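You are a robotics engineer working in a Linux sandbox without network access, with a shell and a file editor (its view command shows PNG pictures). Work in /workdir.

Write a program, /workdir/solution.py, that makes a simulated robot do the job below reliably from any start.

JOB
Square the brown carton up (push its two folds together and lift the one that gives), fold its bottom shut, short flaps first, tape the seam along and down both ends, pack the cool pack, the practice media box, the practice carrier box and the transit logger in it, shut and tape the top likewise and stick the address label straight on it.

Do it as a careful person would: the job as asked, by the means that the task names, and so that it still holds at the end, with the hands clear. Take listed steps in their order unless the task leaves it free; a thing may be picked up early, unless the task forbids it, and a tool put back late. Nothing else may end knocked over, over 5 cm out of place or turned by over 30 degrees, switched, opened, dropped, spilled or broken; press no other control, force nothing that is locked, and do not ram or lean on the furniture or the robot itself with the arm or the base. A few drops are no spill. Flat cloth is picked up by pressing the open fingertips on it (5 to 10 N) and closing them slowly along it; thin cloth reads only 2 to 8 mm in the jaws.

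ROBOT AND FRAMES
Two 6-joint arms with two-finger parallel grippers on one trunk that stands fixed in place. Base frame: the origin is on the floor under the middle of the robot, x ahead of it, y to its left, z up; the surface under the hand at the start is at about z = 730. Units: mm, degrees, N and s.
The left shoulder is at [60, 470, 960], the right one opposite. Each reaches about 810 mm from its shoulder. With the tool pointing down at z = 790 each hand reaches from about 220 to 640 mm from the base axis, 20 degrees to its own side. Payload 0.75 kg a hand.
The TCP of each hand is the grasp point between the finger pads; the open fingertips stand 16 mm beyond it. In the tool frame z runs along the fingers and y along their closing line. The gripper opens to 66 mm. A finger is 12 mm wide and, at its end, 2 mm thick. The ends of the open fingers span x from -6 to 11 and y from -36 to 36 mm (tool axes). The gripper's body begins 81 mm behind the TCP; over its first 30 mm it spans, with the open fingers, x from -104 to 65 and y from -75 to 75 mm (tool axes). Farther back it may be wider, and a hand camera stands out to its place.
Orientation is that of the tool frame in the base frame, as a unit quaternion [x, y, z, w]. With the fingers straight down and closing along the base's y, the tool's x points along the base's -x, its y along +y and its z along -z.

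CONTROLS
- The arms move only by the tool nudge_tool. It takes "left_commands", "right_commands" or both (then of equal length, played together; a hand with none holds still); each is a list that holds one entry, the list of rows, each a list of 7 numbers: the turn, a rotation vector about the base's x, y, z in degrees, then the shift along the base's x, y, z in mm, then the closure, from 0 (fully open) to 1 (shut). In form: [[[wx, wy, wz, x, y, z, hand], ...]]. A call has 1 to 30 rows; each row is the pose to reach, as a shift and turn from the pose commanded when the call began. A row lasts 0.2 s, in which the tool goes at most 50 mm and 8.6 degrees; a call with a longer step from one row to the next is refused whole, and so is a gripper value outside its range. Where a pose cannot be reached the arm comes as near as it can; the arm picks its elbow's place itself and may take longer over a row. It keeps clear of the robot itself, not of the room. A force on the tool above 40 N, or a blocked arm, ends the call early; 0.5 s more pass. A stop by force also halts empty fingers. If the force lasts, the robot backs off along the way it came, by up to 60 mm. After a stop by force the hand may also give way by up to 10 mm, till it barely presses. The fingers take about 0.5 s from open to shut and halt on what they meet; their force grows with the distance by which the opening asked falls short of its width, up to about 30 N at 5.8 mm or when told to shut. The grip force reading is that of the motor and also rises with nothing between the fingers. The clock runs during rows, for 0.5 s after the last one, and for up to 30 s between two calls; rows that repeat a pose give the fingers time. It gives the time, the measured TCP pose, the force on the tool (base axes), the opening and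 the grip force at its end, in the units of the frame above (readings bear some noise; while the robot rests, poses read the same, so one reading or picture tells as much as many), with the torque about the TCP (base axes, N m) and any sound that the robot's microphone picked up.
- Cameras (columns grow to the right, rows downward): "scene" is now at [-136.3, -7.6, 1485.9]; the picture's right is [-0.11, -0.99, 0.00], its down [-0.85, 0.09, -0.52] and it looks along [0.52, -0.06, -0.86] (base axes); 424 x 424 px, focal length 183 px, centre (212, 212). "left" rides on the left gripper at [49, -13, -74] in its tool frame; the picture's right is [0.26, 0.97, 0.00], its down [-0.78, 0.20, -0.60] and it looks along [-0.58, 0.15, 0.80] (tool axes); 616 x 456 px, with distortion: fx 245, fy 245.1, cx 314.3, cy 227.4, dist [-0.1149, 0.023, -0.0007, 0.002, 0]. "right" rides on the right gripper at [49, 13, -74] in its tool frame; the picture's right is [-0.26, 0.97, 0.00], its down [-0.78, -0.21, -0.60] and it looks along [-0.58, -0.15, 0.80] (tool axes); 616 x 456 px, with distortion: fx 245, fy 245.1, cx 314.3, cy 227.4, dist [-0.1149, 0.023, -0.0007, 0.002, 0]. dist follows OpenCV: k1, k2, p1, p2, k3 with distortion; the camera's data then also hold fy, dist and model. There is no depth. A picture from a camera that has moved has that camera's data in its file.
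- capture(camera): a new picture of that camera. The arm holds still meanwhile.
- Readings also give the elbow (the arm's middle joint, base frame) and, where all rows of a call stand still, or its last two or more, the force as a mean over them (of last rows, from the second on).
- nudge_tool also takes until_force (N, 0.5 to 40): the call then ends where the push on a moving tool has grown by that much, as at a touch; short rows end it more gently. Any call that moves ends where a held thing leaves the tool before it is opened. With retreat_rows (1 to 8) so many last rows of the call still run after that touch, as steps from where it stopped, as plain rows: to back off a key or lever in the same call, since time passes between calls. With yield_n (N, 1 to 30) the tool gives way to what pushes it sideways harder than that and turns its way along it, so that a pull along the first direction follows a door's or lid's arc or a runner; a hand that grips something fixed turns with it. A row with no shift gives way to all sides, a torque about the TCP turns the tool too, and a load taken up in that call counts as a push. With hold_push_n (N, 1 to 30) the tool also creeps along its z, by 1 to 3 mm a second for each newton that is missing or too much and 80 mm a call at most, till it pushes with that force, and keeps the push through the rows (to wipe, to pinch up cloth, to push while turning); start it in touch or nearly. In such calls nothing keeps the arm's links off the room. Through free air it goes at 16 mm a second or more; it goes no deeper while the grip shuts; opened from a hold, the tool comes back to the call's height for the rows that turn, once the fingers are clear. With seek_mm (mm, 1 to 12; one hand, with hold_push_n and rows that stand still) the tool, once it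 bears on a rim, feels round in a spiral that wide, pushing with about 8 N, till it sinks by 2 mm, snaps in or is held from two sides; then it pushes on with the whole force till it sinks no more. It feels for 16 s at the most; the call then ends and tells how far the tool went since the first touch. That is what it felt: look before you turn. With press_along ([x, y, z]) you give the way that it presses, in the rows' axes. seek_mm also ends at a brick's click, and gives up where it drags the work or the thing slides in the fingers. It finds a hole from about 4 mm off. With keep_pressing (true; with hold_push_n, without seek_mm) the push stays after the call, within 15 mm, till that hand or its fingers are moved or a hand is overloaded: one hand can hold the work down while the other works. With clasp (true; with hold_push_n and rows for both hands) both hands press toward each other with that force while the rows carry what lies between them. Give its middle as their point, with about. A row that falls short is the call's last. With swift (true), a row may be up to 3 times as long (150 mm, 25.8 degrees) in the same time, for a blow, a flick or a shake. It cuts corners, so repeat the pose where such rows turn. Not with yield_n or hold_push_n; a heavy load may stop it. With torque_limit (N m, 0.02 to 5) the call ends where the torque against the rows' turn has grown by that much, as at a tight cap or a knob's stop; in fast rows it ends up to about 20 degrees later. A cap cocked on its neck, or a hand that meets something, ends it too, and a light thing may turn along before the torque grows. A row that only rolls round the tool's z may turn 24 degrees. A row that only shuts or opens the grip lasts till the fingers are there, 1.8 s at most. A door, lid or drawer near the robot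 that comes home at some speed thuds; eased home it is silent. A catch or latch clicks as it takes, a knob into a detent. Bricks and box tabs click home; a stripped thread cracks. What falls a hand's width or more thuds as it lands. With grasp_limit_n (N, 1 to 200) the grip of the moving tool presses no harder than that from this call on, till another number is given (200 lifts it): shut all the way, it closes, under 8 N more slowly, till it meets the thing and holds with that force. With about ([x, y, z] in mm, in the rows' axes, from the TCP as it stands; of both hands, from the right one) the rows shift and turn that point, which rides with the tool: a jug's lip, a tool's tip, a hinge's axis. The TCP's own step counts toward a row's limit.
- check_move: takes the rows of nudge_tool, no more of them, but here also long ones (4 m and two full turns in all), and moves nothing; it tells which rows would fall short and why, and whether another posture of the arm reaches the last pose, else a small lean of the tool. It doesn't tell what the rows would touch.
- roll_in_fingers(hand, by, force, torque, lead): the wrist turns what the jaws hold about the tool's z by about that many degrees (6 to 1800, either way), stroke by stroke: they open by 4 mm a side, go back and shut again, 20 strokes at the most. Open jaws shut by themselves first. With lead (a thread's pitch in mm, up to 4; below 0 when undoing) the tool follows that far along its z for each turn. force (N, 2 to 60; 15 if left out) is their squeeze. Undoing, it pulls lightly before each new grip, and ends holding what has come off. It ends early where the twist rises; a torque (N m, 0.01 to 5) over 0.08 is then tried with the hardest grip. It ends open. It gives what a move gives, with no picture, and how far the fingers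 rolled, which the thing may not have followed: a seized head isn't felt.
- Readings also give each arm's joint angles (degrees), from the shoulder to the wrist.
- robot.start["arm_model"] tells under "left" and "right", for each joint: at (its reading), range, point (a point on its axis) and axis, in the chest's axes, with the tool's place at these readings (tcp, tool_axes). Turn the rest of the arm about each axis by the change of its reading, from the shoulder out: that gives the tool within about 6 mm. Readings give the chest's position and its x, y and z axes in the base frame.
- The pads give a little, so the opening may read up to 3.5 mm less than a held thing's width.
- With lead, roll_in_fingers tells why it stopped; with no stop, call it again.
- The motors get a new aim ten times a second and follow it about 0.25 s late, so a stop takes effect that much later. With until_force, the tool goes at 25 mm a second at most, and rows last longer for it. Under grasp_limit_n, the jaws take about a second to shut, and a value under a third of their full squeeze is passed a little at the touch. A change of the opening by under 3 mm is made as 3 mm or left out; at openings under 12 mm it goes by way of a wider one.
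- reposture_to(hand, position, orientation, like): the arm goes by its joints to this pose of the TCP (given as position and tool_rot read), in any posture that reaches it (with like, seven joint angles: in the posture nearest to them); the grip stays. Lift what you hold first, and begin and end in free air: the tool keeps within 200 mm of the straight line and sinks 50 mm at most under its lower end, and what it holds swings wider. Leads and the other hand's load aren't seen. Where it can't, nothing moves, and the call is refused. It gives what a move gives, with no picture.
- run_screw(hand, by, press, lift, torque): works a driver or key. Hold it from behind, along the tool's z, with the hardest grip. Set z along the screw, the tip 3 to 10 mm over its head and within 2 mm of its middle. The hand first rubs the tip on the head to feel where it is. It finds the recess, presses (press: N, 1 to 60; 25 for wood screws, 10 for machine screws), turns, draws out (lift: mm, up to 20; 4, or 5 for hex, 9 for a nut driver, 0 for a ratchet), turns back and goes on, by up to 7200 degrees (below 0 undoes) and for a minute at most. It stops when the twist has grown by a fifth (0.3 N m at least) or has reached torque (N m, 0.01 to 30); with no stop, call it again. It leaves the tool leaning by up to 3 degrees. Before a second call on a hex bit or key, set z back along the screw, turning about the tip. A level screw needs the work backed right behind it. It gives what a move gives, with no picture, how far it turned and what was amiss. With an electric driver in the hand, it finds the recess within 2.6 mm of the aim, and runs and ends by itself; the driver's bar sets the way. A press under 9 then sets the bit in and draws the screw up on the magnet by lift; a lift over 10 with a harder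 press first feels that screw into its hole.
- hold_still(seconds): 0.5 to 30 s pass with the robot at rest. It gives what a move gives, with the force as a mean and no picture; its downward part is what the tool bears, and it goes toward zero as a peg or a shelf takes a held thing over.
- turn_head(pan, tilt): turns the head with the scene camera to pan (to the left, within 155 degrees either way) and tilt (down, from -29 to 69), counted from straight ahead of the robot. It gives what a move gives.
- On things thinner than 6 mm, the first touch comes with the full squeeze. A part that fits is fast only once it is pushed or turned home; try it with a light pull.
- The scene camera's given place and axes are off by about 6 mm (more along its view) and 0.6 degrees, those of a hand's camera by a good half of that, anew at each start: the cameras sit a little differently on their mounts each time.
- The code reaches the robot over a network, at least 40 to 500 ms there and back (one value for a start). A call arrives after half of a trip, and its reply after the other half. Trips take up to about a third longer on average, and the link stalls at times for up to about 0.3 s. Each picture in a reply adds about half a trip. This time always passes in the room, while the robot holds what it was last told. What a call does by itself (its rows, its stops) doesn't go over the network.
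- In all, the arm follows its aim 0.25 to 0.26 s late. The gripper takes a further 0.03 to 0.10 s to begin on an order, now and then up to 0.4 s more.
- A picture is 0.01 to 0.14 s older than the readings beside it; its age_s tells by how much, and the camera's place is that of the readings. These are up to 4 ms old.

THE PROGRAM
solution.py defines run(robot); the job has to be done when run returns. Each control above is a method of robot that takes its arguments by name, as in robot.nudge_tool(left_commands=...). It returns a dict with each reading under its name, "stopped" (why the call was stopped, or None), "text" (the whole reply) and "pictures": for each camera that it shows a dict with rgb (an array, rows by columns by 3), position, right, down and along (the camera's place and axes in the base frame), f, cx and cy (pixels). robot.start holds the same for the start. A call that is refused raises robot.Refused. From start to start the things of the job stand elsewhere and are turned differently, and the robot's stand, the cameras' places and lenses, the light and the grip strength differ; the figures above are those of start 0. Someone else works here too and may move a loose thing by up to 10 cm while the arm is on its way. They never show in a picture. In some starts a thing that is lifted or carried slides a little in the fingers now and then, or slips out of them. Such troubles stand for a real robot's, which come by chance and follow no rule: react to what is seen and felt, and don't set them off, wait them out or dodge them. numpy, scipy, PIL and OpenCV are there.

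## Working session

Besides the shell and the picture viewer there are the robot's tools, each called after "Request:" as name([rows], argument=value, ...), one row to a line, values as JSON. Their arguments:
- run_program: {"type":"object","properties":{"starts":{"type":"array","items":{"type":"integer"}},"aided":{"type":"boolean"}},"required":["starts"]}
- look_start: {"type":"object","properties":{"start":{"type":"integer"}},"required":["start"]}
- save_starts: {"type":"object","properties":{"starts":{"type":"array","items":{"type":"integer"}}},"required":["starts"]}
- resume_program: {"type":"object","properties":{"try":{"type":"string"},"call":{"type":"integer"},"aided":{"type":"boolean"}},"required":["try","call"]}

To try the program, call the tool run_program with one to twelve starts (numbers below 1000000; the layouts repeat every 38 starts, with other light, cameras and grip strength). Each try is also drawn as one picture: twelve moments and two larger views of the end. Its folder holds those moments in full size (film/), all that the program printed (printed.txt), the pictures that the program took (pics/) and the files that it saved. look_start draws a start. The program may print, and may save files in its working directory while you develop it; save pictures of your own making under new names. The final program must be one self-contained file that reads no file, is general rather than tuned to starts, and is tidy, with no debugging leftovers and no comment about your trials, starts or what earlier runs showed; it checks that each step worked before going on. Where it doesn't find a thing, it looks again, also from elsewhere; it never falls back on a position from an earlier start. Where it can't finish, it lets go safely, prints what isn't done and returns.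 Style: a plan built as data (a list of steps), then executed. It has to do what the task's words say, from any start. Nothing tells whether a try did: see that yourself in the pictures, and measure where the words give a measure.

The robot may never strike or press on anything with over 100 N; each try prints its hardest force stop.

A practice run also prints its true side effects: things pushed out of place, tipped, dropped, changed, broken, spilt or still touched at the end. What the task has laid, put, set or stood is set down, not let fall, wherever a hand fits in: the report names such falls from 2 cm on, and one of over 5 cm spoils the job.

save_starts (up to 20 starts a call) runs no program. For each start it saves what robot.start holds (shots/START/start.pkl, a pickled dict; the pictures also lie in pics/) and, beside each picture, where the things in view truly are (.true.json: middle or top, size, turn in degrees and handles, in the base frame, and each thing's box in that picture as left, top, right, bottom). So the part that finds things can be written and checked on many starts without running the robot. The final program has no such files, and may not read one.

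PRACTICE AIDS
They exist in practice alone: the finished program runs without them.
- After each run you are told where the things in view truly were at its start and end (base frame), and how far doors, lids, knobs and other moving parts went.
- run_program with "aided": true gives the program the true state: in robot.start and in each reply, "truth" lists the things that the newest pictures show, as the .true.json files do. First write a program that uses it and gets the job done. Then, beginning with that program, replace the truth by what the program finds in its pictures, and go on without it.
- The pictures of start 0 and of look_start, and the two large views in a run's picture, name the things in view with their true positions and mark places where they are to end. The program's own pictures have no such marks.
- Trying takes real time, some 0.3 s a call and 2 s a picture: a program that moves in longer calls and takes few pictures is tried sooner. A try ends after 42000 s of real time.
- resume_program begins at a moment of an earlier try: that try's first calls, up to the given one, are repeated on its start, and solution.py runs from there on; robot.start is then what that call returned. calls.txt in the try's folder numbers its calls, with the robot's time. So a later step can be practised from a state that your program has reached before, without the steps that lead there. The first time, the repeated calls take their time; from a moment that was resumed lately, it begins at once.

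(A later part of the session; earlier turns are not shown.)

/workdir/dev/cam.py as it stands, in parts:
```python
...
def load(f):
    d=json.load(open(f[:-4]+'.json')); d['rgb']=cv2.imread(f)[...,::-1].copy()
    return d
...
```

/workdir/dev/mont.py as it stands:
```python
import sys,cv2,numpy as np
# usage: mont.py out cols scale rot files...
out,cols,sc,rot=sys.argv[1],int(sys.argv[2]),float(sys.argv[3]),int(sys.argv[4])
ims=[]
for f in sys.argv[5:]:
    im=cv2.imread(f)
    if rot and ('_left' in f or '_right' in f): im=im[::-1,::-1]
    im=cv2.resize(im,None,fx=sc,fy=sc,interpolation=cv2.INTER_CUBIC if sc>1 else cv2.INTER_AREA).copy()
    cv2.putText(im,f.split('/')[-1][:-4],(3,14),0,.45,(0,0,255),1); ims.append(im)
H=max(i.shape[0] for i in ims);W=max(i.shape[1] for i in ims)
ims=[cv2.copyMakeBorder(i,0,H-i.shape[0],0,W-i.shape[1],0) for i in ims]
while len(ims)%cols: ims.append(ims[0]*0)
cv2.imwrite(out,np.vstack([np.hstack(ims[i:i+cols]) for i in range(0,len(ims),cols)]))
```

```bash
cd /workdir && cat src/f_job.py; ls shots | tr '\n' ' '
```

```text
# ---------------------------------------------------------------- what is known, and keeping it up to date

LEAFLET_ZONE = Block(ROOM, (665, -420, 0), (999, 330, 275))
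CALIBRATION_POSTURES = (((55, 10, 60, 5, 80, 45), (50, -10, 60, -20, 85, 95)),
                        ((50, -10, 125, -40, 45, -20), (60, -5, 140, -95, 70, 45)),
                        ((35, 5, 70, 0, 65, -10), (55, 0, 130, -65, 60, 60)),
                        ((15, -20, 125, 45, 35, -10), (40, 15, 70, -20, 45, 55)),
                        ((-10, -20, 110, 70, 80, 15), (10, -15, 80, 0, 70, 25)),
                        ((-5, 5, 60, 55, 105, 20), (10, -25, 120, 55, 70, 20)))
LOOKOUTS = {"left": (((330, 380, 1080), (430, 280, 740)), ((400, 290, 1100), (470, 110, 740)), ((380, 520, 1060), (400, 450, 740))),
            "right": (((330, -470, 1080), (420, -440, 760)), ((400, -380, 1100), (450, -260, 740)), ((360, -620, 1060), (380, -580, 780)))}


class Job:
    """The robot, and where the things are."""

    def __init__(self, robot):
        self.rig = Rig(robot)
        self.places = {}
        self.box = None
        self.held = {}  # for each arm that holds something, how to put it down again
        self.moved_aside = set()
        self.attempt = 0
        self.slant = 26.5  # at which the end walls of the half opened carton are thought to stand
        self.taped = False  # whether tape holds the upper flaps shut
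        self.items = dict(ITEMS)  # as they lie now
        self.fallen = None  # what has slipped out of the fingers and has yet to be found
        self.floors = [7, 7]  # how high the right and the left half of the carton are filled
        self.flat_spot = self.folding_spot = self.table_edge = self.gun_home = self.gun = None

    def obstacles(self, but=None):
        blocks = [block for thing, place in self.places.items() if thing is not but for block in thing.blocks(place)]
        return [LEAFLET_ZONE, *blocks] + ([self.box.block()] if self.box else [])

    def release(self, arm):
        """Note that a hand is empty again. Gives what it held."""
        arm.load, arm.carried = NO_LOAD
        return self.held.pop(arm)[0]

    def travel(self, station, **pace):
        self.rig.travel(station, self.obstacles(), **pace)

    def park(self, *arms, lookout=0):
        poses = {arm: camera_at(arm, *np.array(LOOKOUTS[arm.name][lookout]), Y * arm.side) for arm in arms}
        self.travel({arm: pose.gripping(SHUT if arm in self.held else OPEN) for arm, pose in poses.items()})

    def find(self, thing, *arms, retreat=()):
        """Look for a thing from where the hands are and, if need be, from elsewhere."""
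        for lookout in (None, 1, 2, 0):
            if lookout == 1:
                self.rig.move(*retreat, speed=20)
            if lookout is not None:
                self.park(*arms, lookout=lookout)
            views = self.rig.look("scene", *arms)
            if self.box and isinstance(thing, Item):
                blot_out(self.box.middle.world(outline(self.box.faces() * 1.1).reshape(-1, 3)), views)
            place = locate(thing, views, self.places.get(thing))
            if place:
                self.places[thing] = place
                return place
        raise Trouble(f"the {thing.name} is not to be seen")

    def look_around(self, arm):
        views = []
        for lookout in (1, 2, 0):
            self.park(arm, lookout=lookout)
            views += self.rig.look("scene", arm)
        return views

    def see_box(self, **steps):
        box, agreement = self.box.fitted(self.rig.look("scene", *(arm for arm in self.rig.arms if arm not in self.held)), **steps)
        if agreement < 0.78:
            raise Trouble("the carton does not stand as it should")
        self.box = box
        return box

    def approach(self, thing, *stations, within=2.0, **steps):
        """Go up to a thing (None is the opened carton) by way of stations, each a function of the thing's place.

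        The thing is looked at from each station. If it has been moved, the hands go back and begin anew.
        """
        for leeway in range(0, 15, 3):
            trail = []
            for station in stations:
                before = self.places[thing] if thing else self.box
                poses = station(before)
                if trail:
                    self.rig.move(poses, speed=20 if len(trail) == 1 else 10)
                else:
                    self.travel(poses, speed=30 if self.held else 42)
                now = self.find(thing, *poses, retreat=trail[::-1]) if thing else self.see_box(**steps)
                there = all(norm(arm.goal.p - pose.p) < 20 for arm, pose in poses.items())
                if not there or Place(*now[:3]).distance(Place(*before[:3])) > (12 if trail else 25) + leeway:
                    break
                if trail:
                    if any(arm.miss() > 12 for arm in poses):
                        raise Trouble("something is in the hands' way")
                    self.rig.settle(*poses, within=within, tries=2)
                trail.append(poses)
            else:
                return now
            if there:
                self.rig.move(*trail[::-1], speed=20)
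        raise Trouble("things keep moving")


def survey(job):
    rig = job.rig
    views = rig.look(*rig.arms)
    for postures in CALIBRATION_POSTURES:
        rig.travel({arm: arm.pose(vec(*q), OPEN) for arm, q in zip(rig.arms, postures)}, [])
        views += rig.look(*rig.arms)
    half_view = bearing(200, rig.robot.start["pictures"]["scene"]["f"])
    rig.read(rig.robot.turn_head(pan=-5, tilt=float(71 - half_view)))  # the lens resolves best near its edge
    job.park(*rig.arms)
    views += rig.look("scene", *rig.arms)
    if calibrate(list(rig.cameras.values()), views) > 0.6:
        raise Trouble("the cameras do not agree")
    for arm in rig.arms:
        arm.read(rig.reply)
        arm.start_afresh(OPEN)
    for view in views[-3:]:
        view.camera.white = table_colour(view)
    for thing, arm in [(FLAT, rig.left), (GUN, rig.right), (LABEL, rig.right), *((item, rig.left) for item in ITEMS.values())]:
        job.places[thing] = locate(thing, [view for view in views[-3:] if view.camera.arm in (arm, None)]) or job.find(thing, arm)
    choose_spots(job)


def choose_spots(job):
    job.gun_home = job.places[GUN]
    roll = job.gun_home.world(GUN_HUB)
    job.flat_spot = Place(390, max(roll[1] + 363, -45), 0)
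    job.folding_spot = Place(365, max(job.flat_spot.y - 25, -40), 3)
    job.table_edge = max(job.places[item].y + item.width / 2 for item in ITEMS.values()) + 35


# ---------------------------------------------------------------- handling the things to pack

Grasp = namedtuple("Grasp", "turn lean offset")  # about the vertical, about the closing line, and along the item


def hand_on(item, place, grasp, roll=0.0):
    R = rot_y(roll) @ rot_x(-grasp.lean) @ rot_z(-90) @ DOWN
    point = (-FINGER * R[0, 2], grasp.offset, min(max(item.height, 22), 32))
    return place._replace(yaw=place.yaw + grasp.turn).pose(point, R, grip=closure(item.width + 18))


def easiest(job, item, choices):
    """Of pairs of place and grasp, the one that leaves the left hand most room: that room, the pair, the hand's pose."""
    arm, blocks, rated = job.rig.left, job.obstacles(but=item), []
    for (place, grasp), roll in itertools.product(choices, (0, 12, -12)):
        pose = hand_on(item, place, grasp, roll)
        points = hand_points(pose.grip) @ pose.R.T + pose.p
        reach = min(min(arm.margin(q), q[4] - 14) for q in (arm.joints(pose), arm.joints(pose.shifted(Z * 75)))) - 3
        room = min(8, reach, STAND_PLATE.gap(points) - 28, *(block.gap(points) + 3 for block in blocks))
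        rated.append((room - 0.3 * abs(roll) - 0.05 * abs(grasp.lean) + 0.01 * reach, room, place, grasp, pose))
    return max(rated, key=lambda entry: entry[0])[1:]


def draw_apart(job, item, grasps):
    """If no finger would get between an item and its neighbour, draw it away with the fingertips on its top."""
    rig, arm = job.rig, job.rig.left
    for other in [other for other in job.items.values() if other in job.places and other is not item]:
        with contextlib.suppress(Trouble):
            job.find(other, arm)
    start, blocks = job.find(item, arm), job.obstacles(but=item)

    def room(place):
        flanks = place.world(skin((-30, -item.width / 2, 5), (30, item.width / 2, 5)))
        return min(16, *(min(block.gap(flanks), block.gap(footprint(item, place)) + 12) for block in blocks))

    def hand(place, lift=0.0, force=ZERO):
        pose = easiest(job, item, [(start, grasp) for grasp in grasps])[3]
        return {arm: place.tip(Z * (item.height + lift), place.R.T @ pose.R, force, closure(20))}

    shifts = [way * vec(*cos_sin(angle), 0) for way in (18, 28) for angle in range(0, 360, 30)]
    shift, end = max(((shift, Place(*start.world(shift)[:2], start.yaw)) for shift in shifts), key=lambda pair: room(pair[1]))
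    if room(start) < min(9, room(end) - 4):
        job.travel(hand(start, 60))
        rig.move(hand(start, 15), speed=15)
        rig.move(hand(start, force=Z * -3), hand(end, force=unit(shift) - Z * 3), speed=5)
        rig.move(hand(end, 60), speed=15)
        job.places[item] = end


def pick(job, item, grasps):
    """Take an item off the table with the left hand. Gives the grasp used."""
    rig, arm = job.rig, job.rig.left
    first = grasp = None

    def above(place):
        nonlocal first, grasp
        _, first, grasp, pose = easiest(job, item, [(place, choice) for choice in grasps])
        return {arm: pose.shifted(Z * 75)}

    def lower(by):
        return lambda place: {arm: easiest(job, item, [(place.aligned(first), grasp)])[3].shifted(Z * by)}

    if job.attempt:
        draw_apart(job, item, grasps)
    place = job.approach(item, above, lower(32), lower(0))
    pose = arm.goal
    rig.move({arm: pose.gripping(SHUT)}, hold=4, grasp_limit_n=10)
    check_hold(arm, item)
    del job.places[item]
    job.held[arm] = item, place, pose
    arm.carried = (place.world(corners(*item.bulk[0])) - pose.p) @ pose.R
    arm.load = (1.0, ZERO)
    rig.move({arm: arm.goal.shifted(Z * 75)}, speed=15)
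    check_hold(arm, item)
    return grasp


def check_hold(arm, item):
    if not -6 < arm.gap - item.width < 4:
        raise Trouble(f"the {item.name} is not squarely in the fingers")


def set_down(job, arm, place, pose):
    """Lower what the hand holds onto its place from just above the pose, let go and rise."""
    rig = job.rig
    rig.move({arm: pose.shifted(Z * 14).gripping(SHUT)}, speed=14)
    if arm.now.p[2] < arm.goal.p[2] + 12:  # or else it already rests on something
        rig.settle(arm, tries=2)
        with contextlib.suppress(Overload):
            rig.move({arm: pose.gripping(SHUT)}, speed=5)
    job.places[job.release(arm)] = place
    rig.move({arm: arm.goal.gripping(pose.grip)}, hold=2, grasp_limit_n=200)
    rig.move({arm: pose.shifted(Z * 75)}, speed=18)


def footprint(item, place):
    return place.world(skin(*item.bulk[0], pitch=25))


def move_aside(job, item, keep_clear):
    """Put an item on a free and handy part of the table."""
    others = job.obstacles(but=item)

    def room(place):
        points = footprint(item, place)
        gaps = [min(block.gap(points) for block in others) - 18, min(block.gap(points) for block in keep_clear),
                job.table_edge - points[:, 1].max(), points[:, 0].min() - 270]
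        return min(*gaps, 20) + 0.1 * min(gaps[0], 40) - 0.01 * abs(place.x - 420)

    spots = itertools.product(range(310, 571, 20), range(230, int(job.table_edge), 15), (0, 45, 90, 135))
    spots = sorted(itertools.starmap(Place, spots), key=room)[-4:]
    grasp = pick(job, item, [Grasp(turn, lean, 0) for turn in (90, -90) for lean in (0, 15, -15, 30, -30)])
    _, spot, _, pose = easiest(job, item, [(spot._replace(yaw=spot.yaw + turn), grasp) for spot in spots for turn in (0, 180)])
    job.travel({job.rig.left: pose.shifted(Z * 65).gripping(SHUT)}, speed=30)
    check_hold(job.rig.left, item)
    set_down(job, job.rig.left, spot, pose)
    job.moved_aside.add(item)


def working_room(job):
    """Where the carton and the left hand need to be."""
    y = job.flat_spot.y
    return [Block(ROOM, (0, -300, -50), (540, max(y + 175, 200), 300)), Block(ROOM, (0, -300, 28), (500, y + 310, 300)),
            Block(ROOM, (305, -300, 16), (420, job.folding_spot.y + 275, 300))]


def clear_room(job):
    keep_clear = working_room(job) + [Block(place, (-135, -258, -50), (135, 120, 99)) for place in sliding_way(job)[1:]]
    for item in sorted(job.items.values(), key=lambda item: -item.height):
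        depth = -min(block.gap(footprint(item, job.places[item])) for block in keep_clear)
        if depth > (25 if item in job.moved_aside else 4):
            move_aside(job, item, keep_clear)


def find_fallen_item(job):
    """See where an item that has slipped out of the fingers has come to rest, and on which face."""
    item, job.fallen = job.fallen, None
    views, upright = job.look_around(job.rig.left), ITEMS[item.name]
    place = job.places.pop(item)
    for block in job.obstacles():
        blot_out(block.place.world(skin(block.low, block.high, 60)), views)
    found = {shape: locate(shape, views, place) for shape in (upright, *upright.tumbled())}
    likelihoods = {shape: shape.likelihood(spot, views) if spot else 0 for shape, spot in found.items()}
    if max(likelihoods.values()) > 800:
        job.items[item.name] = item = max(found, key=likelihoods.get)
        place = found[item]
    elif job.box and job.box.holds(place, -60):
        place = job.box.middle
    job.places[item] = place


def pack(job, kind, y, lean, offset):
    """Put an item into the carton, at y along it."""
    item = job.items[kind.name]
    if not job.box.holds(job.places[item], 22):
        put_in(job, item, y, job.floors[y > 0], lean, offset)
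    else:  # it may lie anywhere in there
        job.floors[y < 0] += 14
    job.floors[y > 0] += item.height
    del job.places[item]


def put_in(job, item, y, floor, lean, offset):
    rig, arm = job.rig, job.rig.left
    grasps = [Grasp(turn, lean, offset) for turn in (90, -90)]
    if easiest(job, item, [(job.places[item], grasp) for grasp in grasps])[0] < 0:
        move_aside(job, item, working_room(job)[:1])
    pick(job, item, grasps)

    def berth(box):
        return Place(*box.middle.world((0, y, 0))[:2], box.yaw, floor)

    def inside(box, lift=0.0, tip=0.0):
        pose = hand_on(item, berth(box), Grasp(0, lean + tip, offset))
        return pose.shifted(Z * lift).gripping(SHUT) if lift else pose

    over = 222 - floor
    box = job.approach(None, lambda box: {arm: inside(box, over, 12)}, near=8, far=8)
    check_hold(arm, item)
    rig.move({arm: inside(box, over - 45, 4)}, speed=20)
    rig.settle(arm)
    rig.move({arm: inside(box, 60)}, speed=20)
    pose = inside(box)
    set_down(job, arm, berth(box), pose)
    rig.move({arm: inside(box, over - 45, 4).gripping(pose.grip)}, {arm: inside(box, over, 12).gripping(pose.grip)})
0 1 10 11 12 13 14 15 16 17 18 19 2 3 4 5 6 7 8 9 
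```

Request:
save_starts(starts=[20,21,22,23,24,25,26,27,28,29,30,31,32,33,34,35,36,37,75,113])

```text
shots/20: start.pkl, pics/000_scene.true.json, pics/000_right.true.json, pics/000_left.true.json
shots/21: start.pkl, pics/000_scene.true.json, pics/000_right.true.json, pics/000_left.true.json
shots/22: start.pkl, pics/000_scene.true.json, pics/000_right.true.json, pics/000_left.true.json
shots/23: start.pkl, pics/000_scene.true.json, pics/000_right.true.json, pics/000_left.true.json
shots/24: start.pkl, pics/000_scene.true.json, pics/000_right.true.json, pics/000_left.true.json
shots/25: start.pkl, pics/000_scene.true.json, pics/000_right.true.json, pics/000_left.true.json
shots/26: start.pkl, pics/000_scene.true.json, pics/000_right.true.json, pics/000_left.true.json
shots/27: start.pkl, pics/000_scene.true.json, pics/000_right.true.json, pics/000_left.true.json
shots/28: start.pkl, pics/000_scene.true.json, pics/000_right.true.json, pics/000_left.true.json
shots/29: start.pkl, pics/000_scene.true.json, pics/000_right.true.json, pics/000_left.true.json
shots/30: start.pkl, pics/000_scene.true.json, pics/000_right.true.json, pics/000_left.true.json
shots/31: start.pkl, pics/000_scene.true.json, pics/000_right.true.json, pics/000_left.true.json
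shots/32: start.pkl, pics/000_scene.true.json, pics/000_right.true.json, pics/000_left.true.json
shots/33: start.pkl, pics/000_scene.true.json, pics/000_right.true.json, pics/000_left.true.json
shots/34: start.pkl, pics/000_scene.true.json, pics/000_right.true.json, pics/000_left.true.json
shots/35: start.pkl, pics/000_scene.true.json, pics/000_right.true.json, pics/000_left.true.json
shots/36: start.pkl, pics/000_scene.true.json, pics/000_right.true.json, pics/000_left.true.json
shots/37: start.pkl, pics/000_scene.true.json, pics/000_right.true.json, pics/000_left.true.json
shots/75: start.pkl, pics/000_scene.true.json, pics/000_right.true.json, pics/000_left.true.json
shots/113: start.pkl, pics/000_scene.true.json, pics/000_right.true.json, pics/000_left.true.json
```

```bash
cd /workdir && ls runs/126_start37/pics | grep png | tr '\n' ' ' | cut -c1-2500; echo; cat tmp/vb.py; cat tmp/mont.py; cat dev/addon.py
```

```text
000_left.png 000_right.png 000_scene.png 001_left.png 002_right.png 004_left.png 005_right.png 009_left.png 010_right.png 012_left.png 013_right.png 016_left.png 017_right.png 020_left.png 021_right.png 023_left.png 024_right.png 029_scene.png 030_left.png 031_right.png 032_scene.png 033_left.png 035_scene.png 036_left.png 038_scene.png 039_left.png 042_scene.png 043_left.png 045_scene.png 046_left.png 049_scene.png 050_left.png 062_scene.png 063_left.png 065_scene.png 066_left.png 068_scene.png 069_left.png 083_scene.png 084_left.png 086_scene.png 087_left.png 089_scene.png 090_left.png 104_scene.png 105_left.png 106_right.png 108_scene.png 109_left.png 110_right.png 117_scene.png 118_left.png 119_right.png 121_scene.png 122_left.png 123_right.png 125_scene.png 126_left.png 127_right.png 133_scene.png 134_left.png 135_right.png 137_scene.png 138_left.png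 139_right.png 141_scene.png 142_left.png 143_right.png 145_scene.png 146_left.png 147_right.png 164_scene.png 165_left.png 166_right.png 168_scene.png 169_left.png 170_right.png 172_scene.png 173_left.png 174_right.png 189_scene.png 190_left.png 191_right.png 196_scene.png 197_left.png 198_right.png 200_scene.png 201_left.png 202_right.png 204_scene.png 205_left.png 206_right.png 208_scene.png 209_left.png 210_right.png 226_scene.png 227_left.png 228_right.png 230_scene.png 231_left.png 232_right.png 234_scene.png 235_left.png 236_right.png 252_scene.png 253_left.png 254_right.png 259_scene.png 260_left.png 261_right.png 263_scene.png 264_left.png 265_right.png 267_scene.png 268_left.png 269_right.png 271_scene.png 272_left.png 273_right.png 

import glob,pickle,sys
from PIL import Image
for f in sorted(glob.glob('/workdir/src/[a-z]_*.py')): exec(compile(open(f).read(),f,'exec'))
np.set_printoptions(precision=1,suppress=True,linewidth=200)
def I(v): return '['+' '.join('%d'%round(x) for x in np.ravel(v))+']'
def views(run):
    out={}; f=open(f'/workdir/runs/{run}/views.pkl','rb')
    pics=sorted(glob.glob(f'/workdir/runs/{run}/pics/*.png'),key=lambda p:int(p.split('/')[-1].split('_')[0])); calls=[int(l.split()[0]) for l in open(f'/workdir/runs/{run}/calls.txt') if 'capture' in l]; files=dict(zip(calls[::-1],pics[::-1]))
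    while True:
        try: n,name,white,p,R,K,dist,now,T,yaw,shift,box,who=pickle.load(f)
        except EOFError: return out
        v=View.__new__(View); v.camera=Camera(name); v.camera.white=white; v.p,v.R,v.K,v.dist,v.maps=p,R,K,dist,{}; v.T=T; v.box=box and Box(*box); v.who=who; v.now=now and Pose(*now); v.mine=lambda p,yaw=yaw,shift=shift:np.asarray(p,float)@rot_z(yaw).T+shift
        v.file=files.get(n); out[n]=v
def load(V,*ns):
    for n in ns: V[n].rgb=np.array(Image.open(V[n].file).convert('RGB'))
    return [V[n] for n in ns]
def draw(vs,faces,out='/workdir/tmp/m.png',scale=1):
    ims=[]
    for v in vs:
        im=v.rgb.copy()
        for F,col in zip(faces,[(255,0,0),(0,255,0),(0,0,255)]):
            for face in outline(F,8): cv2.polylines(im,[(v.project(face)*16).astype(np.int32)],True,col,1,cv2.LINE_AA,4)
        if v.camera.name!='scene': im=im[::-1,::-1]
        ims.append(np.pad(im,((0,456-len(im)),(0,0),(0,0))))
    Image.fromarray(cv2.resize(np.hstack(ims),None,fx=scale,fy=scale,interpolation=cv2.INTER_AREA)).save(out)
import sys,numpy as np,cv2
from PIL import Image
run=sys.argv[1]; ims=[]
for n in sys.argv[2:]:
    im=np.array(Image.open(f'/workdir/runs/{run}/pics/{n}.png').convert('RGB'))
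    if 'scene' in n: im=cv2.resize(im[230:424,130:392],(616,456),interpolation=cv2.INTER_CUBIC)
    else: im=im[::-1,::-1]
    ims.append(im)
while len(ims)%3: ims.append(ims[0]*0)
Image.fromarray(np.vstack([np.hstack(ims[i:i+3]) for i in range(0,len(ims),3)])).save('/workdir/tmp/m.png')


# ======== DEV ADD-ON
import pickle,time,sys,base64,zlib
np.set_printoptions(precision=1,suppress=True,linewidth=220,legacy='1.21')
def I(v): return '['+' '.join('%d'%round(x) for x in np.ravel(v))+']'
def log(*a):
    with open('log.txt','a') as f: print(*a,file=f)
def caller():
    f=sys._getframe(2)
    while f.f_code.co_name in('travel','approach','park','<lambda>','wrapped','move','settle','find','see_box','lay','<dictcomp>','<listcomp>'): f=f.f_back
    return f.f_code.co_name,f.f_lineno
def true_box(T):
    th=[180-t['now'] if 'back' in n else t['now'] for n,t in T.items() if n.endswith('wall')]; th=th[0] if th else 90
    c,s=cos_sin(th); M={'front':vec(0,75*c,-75*s-1.75),'back':vec(0,-75*c,75*s+1.75),'left':vec(0,110+1.75*s,1.75*c),'right':vec(0,-110-1.75*s,-1.75*c)}; A=[];B=[]
    for n,t in T.items():
        w=n.split()
        if n=='brown carton': A.append(M['front']); B.append(t['centre'])
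        elif w[-1]=='wall': A.append(M[w[2]]); B.append(t['centre'])
        elif w[-1]=='flap': A.append(M[w[2]]+X*(1 if w[3]=='top' else -1)*(50.75 if w[2] in('front','back') else 47)); B.append(t['pivot'])
    if len(A)<3: return '?'
    A=np.array(A);B=SPY.mine(np.array(B,float)); R=Rotation.align_vectors(B-B.mean(0),A-A.mean(0))[0].as_matrix(); O=B.mean(0)-R@A.mean(0)-Z*TABLE
    fl=' '.join(''.join(w[0] for w in n.split()[2:4])+'%d'%t['now'] for n,t in sorted(T.items(),key=lambda a:a[0].split()[::-1]) if 'flap' in n and abs(t['now'])>2.5)
    yaw=bearing(-R[0,1],R[1,1]); u=rot_z(-yaw)@R[:,0]
    return f"T{I((*O[:2],yaw,O[2]))} p{bearing(-u[2],u[0]):.0f} r{R[2,1]*57.3:.0f} s{th-90:.0f} {fl}"
def true_place(thing,T,raw=False):
    n={GUN:'blue tape gun',FLAT:'brown carton'}.get(thing,thing.name); t=T.get(n)
    if not t: return None
    p=vec(*(t['handles'][0] if thing is GUN else t['centre'])); yaw=t['yaw']+90*(thing in(LABEL,FLAT))
    return p if raw else vec(*SPY.mine(p)[:2],yaw+SPY.yaw,p[2]-TABLE,t['tilt'])
class Spy:
    def __init__(s,robot): s.r=robot; s.start=robot.start; s.Refused=robot.Refused; s.n=0; s.T={}; s.all={}; s.yaw=0; s.shift=ZERO; s.clock=0
    def mine(s,p): return p@rot_z(s.yaw).T+s.shift
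    def __getattr__(s,name):
        def call(**k):
            s.n+=1; o=getattr(s.r,name)(**k)
            if name=='capture': s.T.update({t['name']:t for t in o.get('truth',[])}); s.all.update(s.T)
            else: s.T={}; s.clock=o.get('clock',0)
            if o.get('stopped'): log('  STOP',s.n,o['stopped'][:400])
            for l in o['text'].splitlines():
                if 'short' in l: log('  SHORT',s.n,l[:10],l[50:170])
            return o
        return call
def note(rig,kind):
    fn,line=caller(); job=JOB; F=job.box.rim if job.box and not job.box.pitch and fn not in('pick','take_gun') else job.places.get(FLAT,ROOM) if fn in('buckle','slide_flat') else ROOM
    heard=rig.heard[HEARD[0]:] if len(rig.heard)>=HEARD[0] else rig.heard; HEARD[0]=len(rig.heard); n=SPY.n; extra=''
    if fn in WATCH and kind=='m':
        SPY.capture(camera='scene'); extra=true_box(SPY.T)
        for a,h in job.held.items():
            t=true_place(h[0],SPY.T); extra+=' held'+I(t) if t is not None else ''
            if h[0] is GUN and t is not None:
                t=SPY.T['blue tape gun']; o,c=(SPY.mine(vec(*p)) for p in (t['handles'][0],t['centre'])); G=a.now.R@GUN_HOLD.T; w=np.degrees(np.cross(unit((93,17.5,0)),unit((c-o)@G)))
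                extra='R'+I(job.box.lid.local(c+G@rotation(w)@vec(141,-50.5,0)))+'w'+I(w[1:])+' '+extra
    if GUNS and job.held.get(rig.right,[0])[0] is GUN and job.box: extra='roller'+I(GUNS[-1].roller())+' '+extra
    log(n,'%.0f'%SPY.clock,kind,f'{fn}:{line}',*[a.name[0]+I(F.local(a.now.tip))+'e'+I((a.now.tip-a.goal.tip)@F.R)+('g%.0f'%a.gap if a.gap<64 else '')+('F'+I(a.wrench[:3]) if norm(a.wrench[:3])>22 else '')+('b'+I(a.bias*10) if abs(a.bias[1:3]).max()>.6 else '') for a in rig.arms],heard.strip(),extra)
def wrap(cls,name,after):
    f=getattr(cls,name)
    def wrapped(s,*a,**k):
        r=f(s,*a,**k); after(s,r,*a); return r
    setattr(cls,name,wrapped)
HEARD=[0]; GUNS=[]; JOB=SPY=None
wrap(Rig,'move',lambda s,r,*a:note(s,'m')); wrap(Rig,'travel',lambda s,r,*a:note(s,'t')); wrap(Rig,'settle',lambda s,r,*a:note(s,'s'))
wrap(Job,'find',lambda s,r,t,*a:log('  find',t.name,I(r[:3]),*['T'+I(p) for p in [true_place(t,SPY.T)] if p is not None]))
wrap(Box,'fitted',lambda s,r,*a:log('  box',I(r[0][:4]),'s%.0f'%r[0].shear,I(r[0][6:10]),'%.2f'%r[1],true_box(SPY.T)))
wrap(HeldGun,'__init__',lambda s,r,*a:GUNS.append(s))
def gun_truth(s,r,*a):
    t=SPY.T.get('blue tape gun'); out=''
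    if t:
        o,c=(GUN_HOLD@s.arm.now.R.T@(SPY.mine(vec(*p))-s.arm.now.p) for p in (t['handles'][0],t['centre'])); w=np.degrees(np.cross(unit((93,17.5,0)),unit(c-o))); out='T'+I((*(o+rotation(w)@vec(46,0,0)),*w[1:]))
    log('  gun',vec(*r),I(GUN_HOLD@s.in_tool(GUN_ROLLER,r)-GUN_ROLLER+GUN_GRIP),out)
wrap(HeldGun,'seen_slip',gun_truth)
_lab=see_label
def see_label(job):
    g=label_spot(job.box)
    try: r=_lab(job); log('  label',r); return r
    finally: t=true_place(LABEL,SPY.T); t is None or log('   true',I(g.local(vec(*t[:2],t[3]+TABLE))),'%.1f'%(t[2]-g.yaw),t[4])
_bare=bare_spots
def bare_spots(*a): r=_bare(*a); log('  bare',r); return r
def keep(rig,views,*a):
    with open('views.pkl','ab') as f:
        for k,v in enumerate(views): pickle.dump((SPY.n-len(views)+1+k,v.camera.name,v.camera.white,v.p,v.R,v.K,v.dist,v.camera.arm and tuple(v.camera.arm.now),dict(SPY.T),SPY.yaw,SPY.shift,JOB.box and tuple(JOB.box),caller()),f)
wrap(Rig,'look',keep)
THINGS={t.name:t for t in (*ITEMS.values(),GUN,LABEL,FLAT)}
def flat(o):
    if isinstance(o,Thing): return ('thing',o.name)
    if isinstance(o,Arm): return ('arm',o.name)
    if isinstance(o,dict): return ('dict',[(flat(k),flat(v)) for k,v in o.items()])
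    if isinstance(o,(tuple,list,set)): return (type(o).__name__,[flat(x) for x in o])
    return ('raw',o)
def grow(o):
    k,v=o
    if k=='raw': return v
    if k=='thing': return THINGS[v]
    if k=='arm': return getattr(JOB.rig,v)
    if k=='dict': return {grow(a):grow(b) for a,b in v}
    v=[grow(x) for x in v]; return {'tuple':tuple,'list':list,'set':set}[k](v) if k in('tuple','list','set') else globals()[k](*v)
def holders(): return [JOB,*JOB.rig.arms,*JOB.rig.cameras.values()]
def run(robot):
    global JOB,SPY
    SPY=Spy(robot); JOB=job=Job(SPY); t0=time.time(); first=0
    if STATE:
        name,SPY.n,SPY.yaw,SPY.shift,state=pickle.loads(zlib.decompress(base64.b64decode(STATE))); first=[s.name for s in PLAN].index(FIRST or name)
        for h,d in zip(holders(),state): vars(h).update(grow(d))
    for i,step in list(enumerate(PLAN+[Step('end',None)]))[first:]:
        if i>first:
            job.rig.read(SPY.hold_still(seconds=.5))
            pickle.dump((step.name,SPY.n,SPY.yaw,SPY.shift,[flat({k:v for k,v in vars(h).items() if k not in('rig','gun')}) for h in holders()]),open(f'ck{i}.pkl','wb'))
        log('==',i,step.name,'call',SPY.n,'clock %.0f'%SPY.clock,time.strftime('%T'))
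        if i>LAST or not step.action: break
        def action(*a):
            try: return step.action(*a)
            except Trouble as t: log('!!',t); raise
            except Exception: import traceback; log('!!',traceback.format_exc()); raise
        if not perform(job,step._replace(action=action,tries=min(step.tries,TRIES))): print('GAVE UP at',i); break
        if i==0 and SPY.all:
            P=[(true_place(t,SPY.all,1),p) for t,p in job.places.items()]; A=np.array([a[:2] for a,p in P if a is not None]); B=np.array([p[:2] for a,p in P if a is not None]); a,b=A-A.mean(0),B-B.mean(0)
            SPY.yaw=bearing((a[:,0]*b[:,1]-a[:,1]*b[:,0]).sum(),(a*b).sum()); SPY.shift=vec(*B.mean(0),0)-rot_z(SPY.yaw)@vec(*A.mean(0),0)
            log('frame',SPY.yaw,SPY.shift,*[t.name[-11:]+I(p[:3])+I(p[:2]-true_place(t,SPY.all)[:2]) for t,p in job.places.items() if true_place(t,SPY.all) is not None])
```

```bash
cd /workdir && python3 - <<'E'
import json,glob
for s in range(38):
    T={}
    for f in glob.glob(f'shots/{s}/pics/*.true.json'):
        j=json.load(open(f)); j=j if isinstance(j,list) else j.get('things',j)
        for t in j: T[t['name']]=t
    g=lambda n:(('%4d %4d %4d'%(*T[n]['centre'][:2],T[n].get('yaw',999))) if n in T else ' '*14)
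    print(s,'|',g('brown carton'),'|',g('brown carton back wall'),'|',g('blue tape gun'),'|',g('address label'))
E
python3 tmp/mont.py 126_start37 029_scene 030_left 031_right 033_left 105_left 106_right 109_left 118_left 119_right
```

```text
0 |                |  412  -95  999 |                |  343 -519  -62
1 |  344    5  -74 |  386 -139  999 |  426 -329   20 |  384 -530  -83
2 |  466 -104  -77 |  500 -250  999 |  446 -441   -7 |  409 -614 -103
3 |  420  -15  -90 |  420 -165  999 |  444 -391   10 |  375 -535  -90
4 |  361  -67  -65 |  423 -203  999 |  455 -434    0 |  398 -625  -56
5 |  395   20 -128 |  304  -99  999 |  441 -334    3 |  340 -515  -71
6 |  354  -45  -70 |  405 -186  999 |  440 -366    8 |  289 -543  -96
7 |  372  -43  -71 |  420 -185  999 |  460 -375    2 |  382 -541  -91
8 |  291   33  -81 |  315 -115  999 |  436 -337    1 |  268 -507 -110
9 |  435  -31 -120 |  360 -160  999 |  473 -366   24 |  419 -577 -114
10 |                |  358 -171  999 |  450 -370    2 |  311 -577  -87
11 |  478   42 -100 |  452 -106  999 |  444 -341   10 |  375 -485  -90
12 |  450    0  -79 |  479 -147  999 |                |  348 -574  -91
13 |  370   35  -90 |  370 -115  999 |  394 -341   10 |  325 -485  -90
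14 |  463  -82  -86 |  473 -231  999 |  437 -417   10 |  426 -641  -54
15 |  470  -11 -105 |  432 -156  999 |  444 -391   10 |  375 -535  -90
16 |  370  -65  -90 |  370 -215  999 |  394 -441   10 |  325 -585  -90
17 |  389  -73  -81 |  412 -221  999 |  491 -424    5 |  357 -603  -87
18 |  442   77  -99 |  419  -71  999 |  453 -319   -6 |  411 -482  -98
19 |  410  -29  -92 |  404 -178  999 |  424 -371   14 |  340 -570  -88
20 |  333   26  -90 |  332 -124  999 |  363 -329    8 |  337 -530  -60
21 |  391   13  -93 |  382 -137  999 |  452 -321    2 |  441 -488  -93
22 |  464   22  -81 |  487 -126  999 |  390 -343    4 |  344 -499 -118
23 |  366   -2  -76 |  401 -147  999 |  441 -344    7 |  359 -508  -89
24 |  358  -41  -89 |  360 -191  999 |  520 -396    0 |  431 -587  -77
25 |  473    9  -90 |  472 -141  999 |  417 -346    9 |  473 -538  -96
26 |  357  -13 -111 |  304 -153  999 |  399 -346    8 |  268 -515 -107
27 |  395   19  -99 |  372 -129  999 |  461 -363    5 |  301 -574  -92
28 |                |  410 -156  999 |                |  365 -590  -60
29 |  415  -19  -79 |  444 -166  999 |  441 -365   13 |  451 -553  -90
30 |  420   35  -90 |  420 -115  999 |                |  375 -485  -90
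31 |  446  -13  -97 |  428 -161  999 |  444 -391   10 |  375 -535  -90
32 |  452  -38  -71 |  502 -180  999 |  444 -412   -1 |  444 -567  -83
33 |  335 -169  -81 |  360 -316  999 |  497 -505    2 |  385 -651 -124
34 |  338  -17  -79 |  366 -164  999 |  418 -373    6 |  400 -549 -116
35 |  424  -64  -97 |  407 -213  999 |                |  340 -561  -94
36 |  481   27  -90 |  482 -123  999 |  420 -394    7 |  366 -554 -121
37 |  325  -53   -1 |  475  -57  999 |  376 -351   -1 |  318 -597 -101
```

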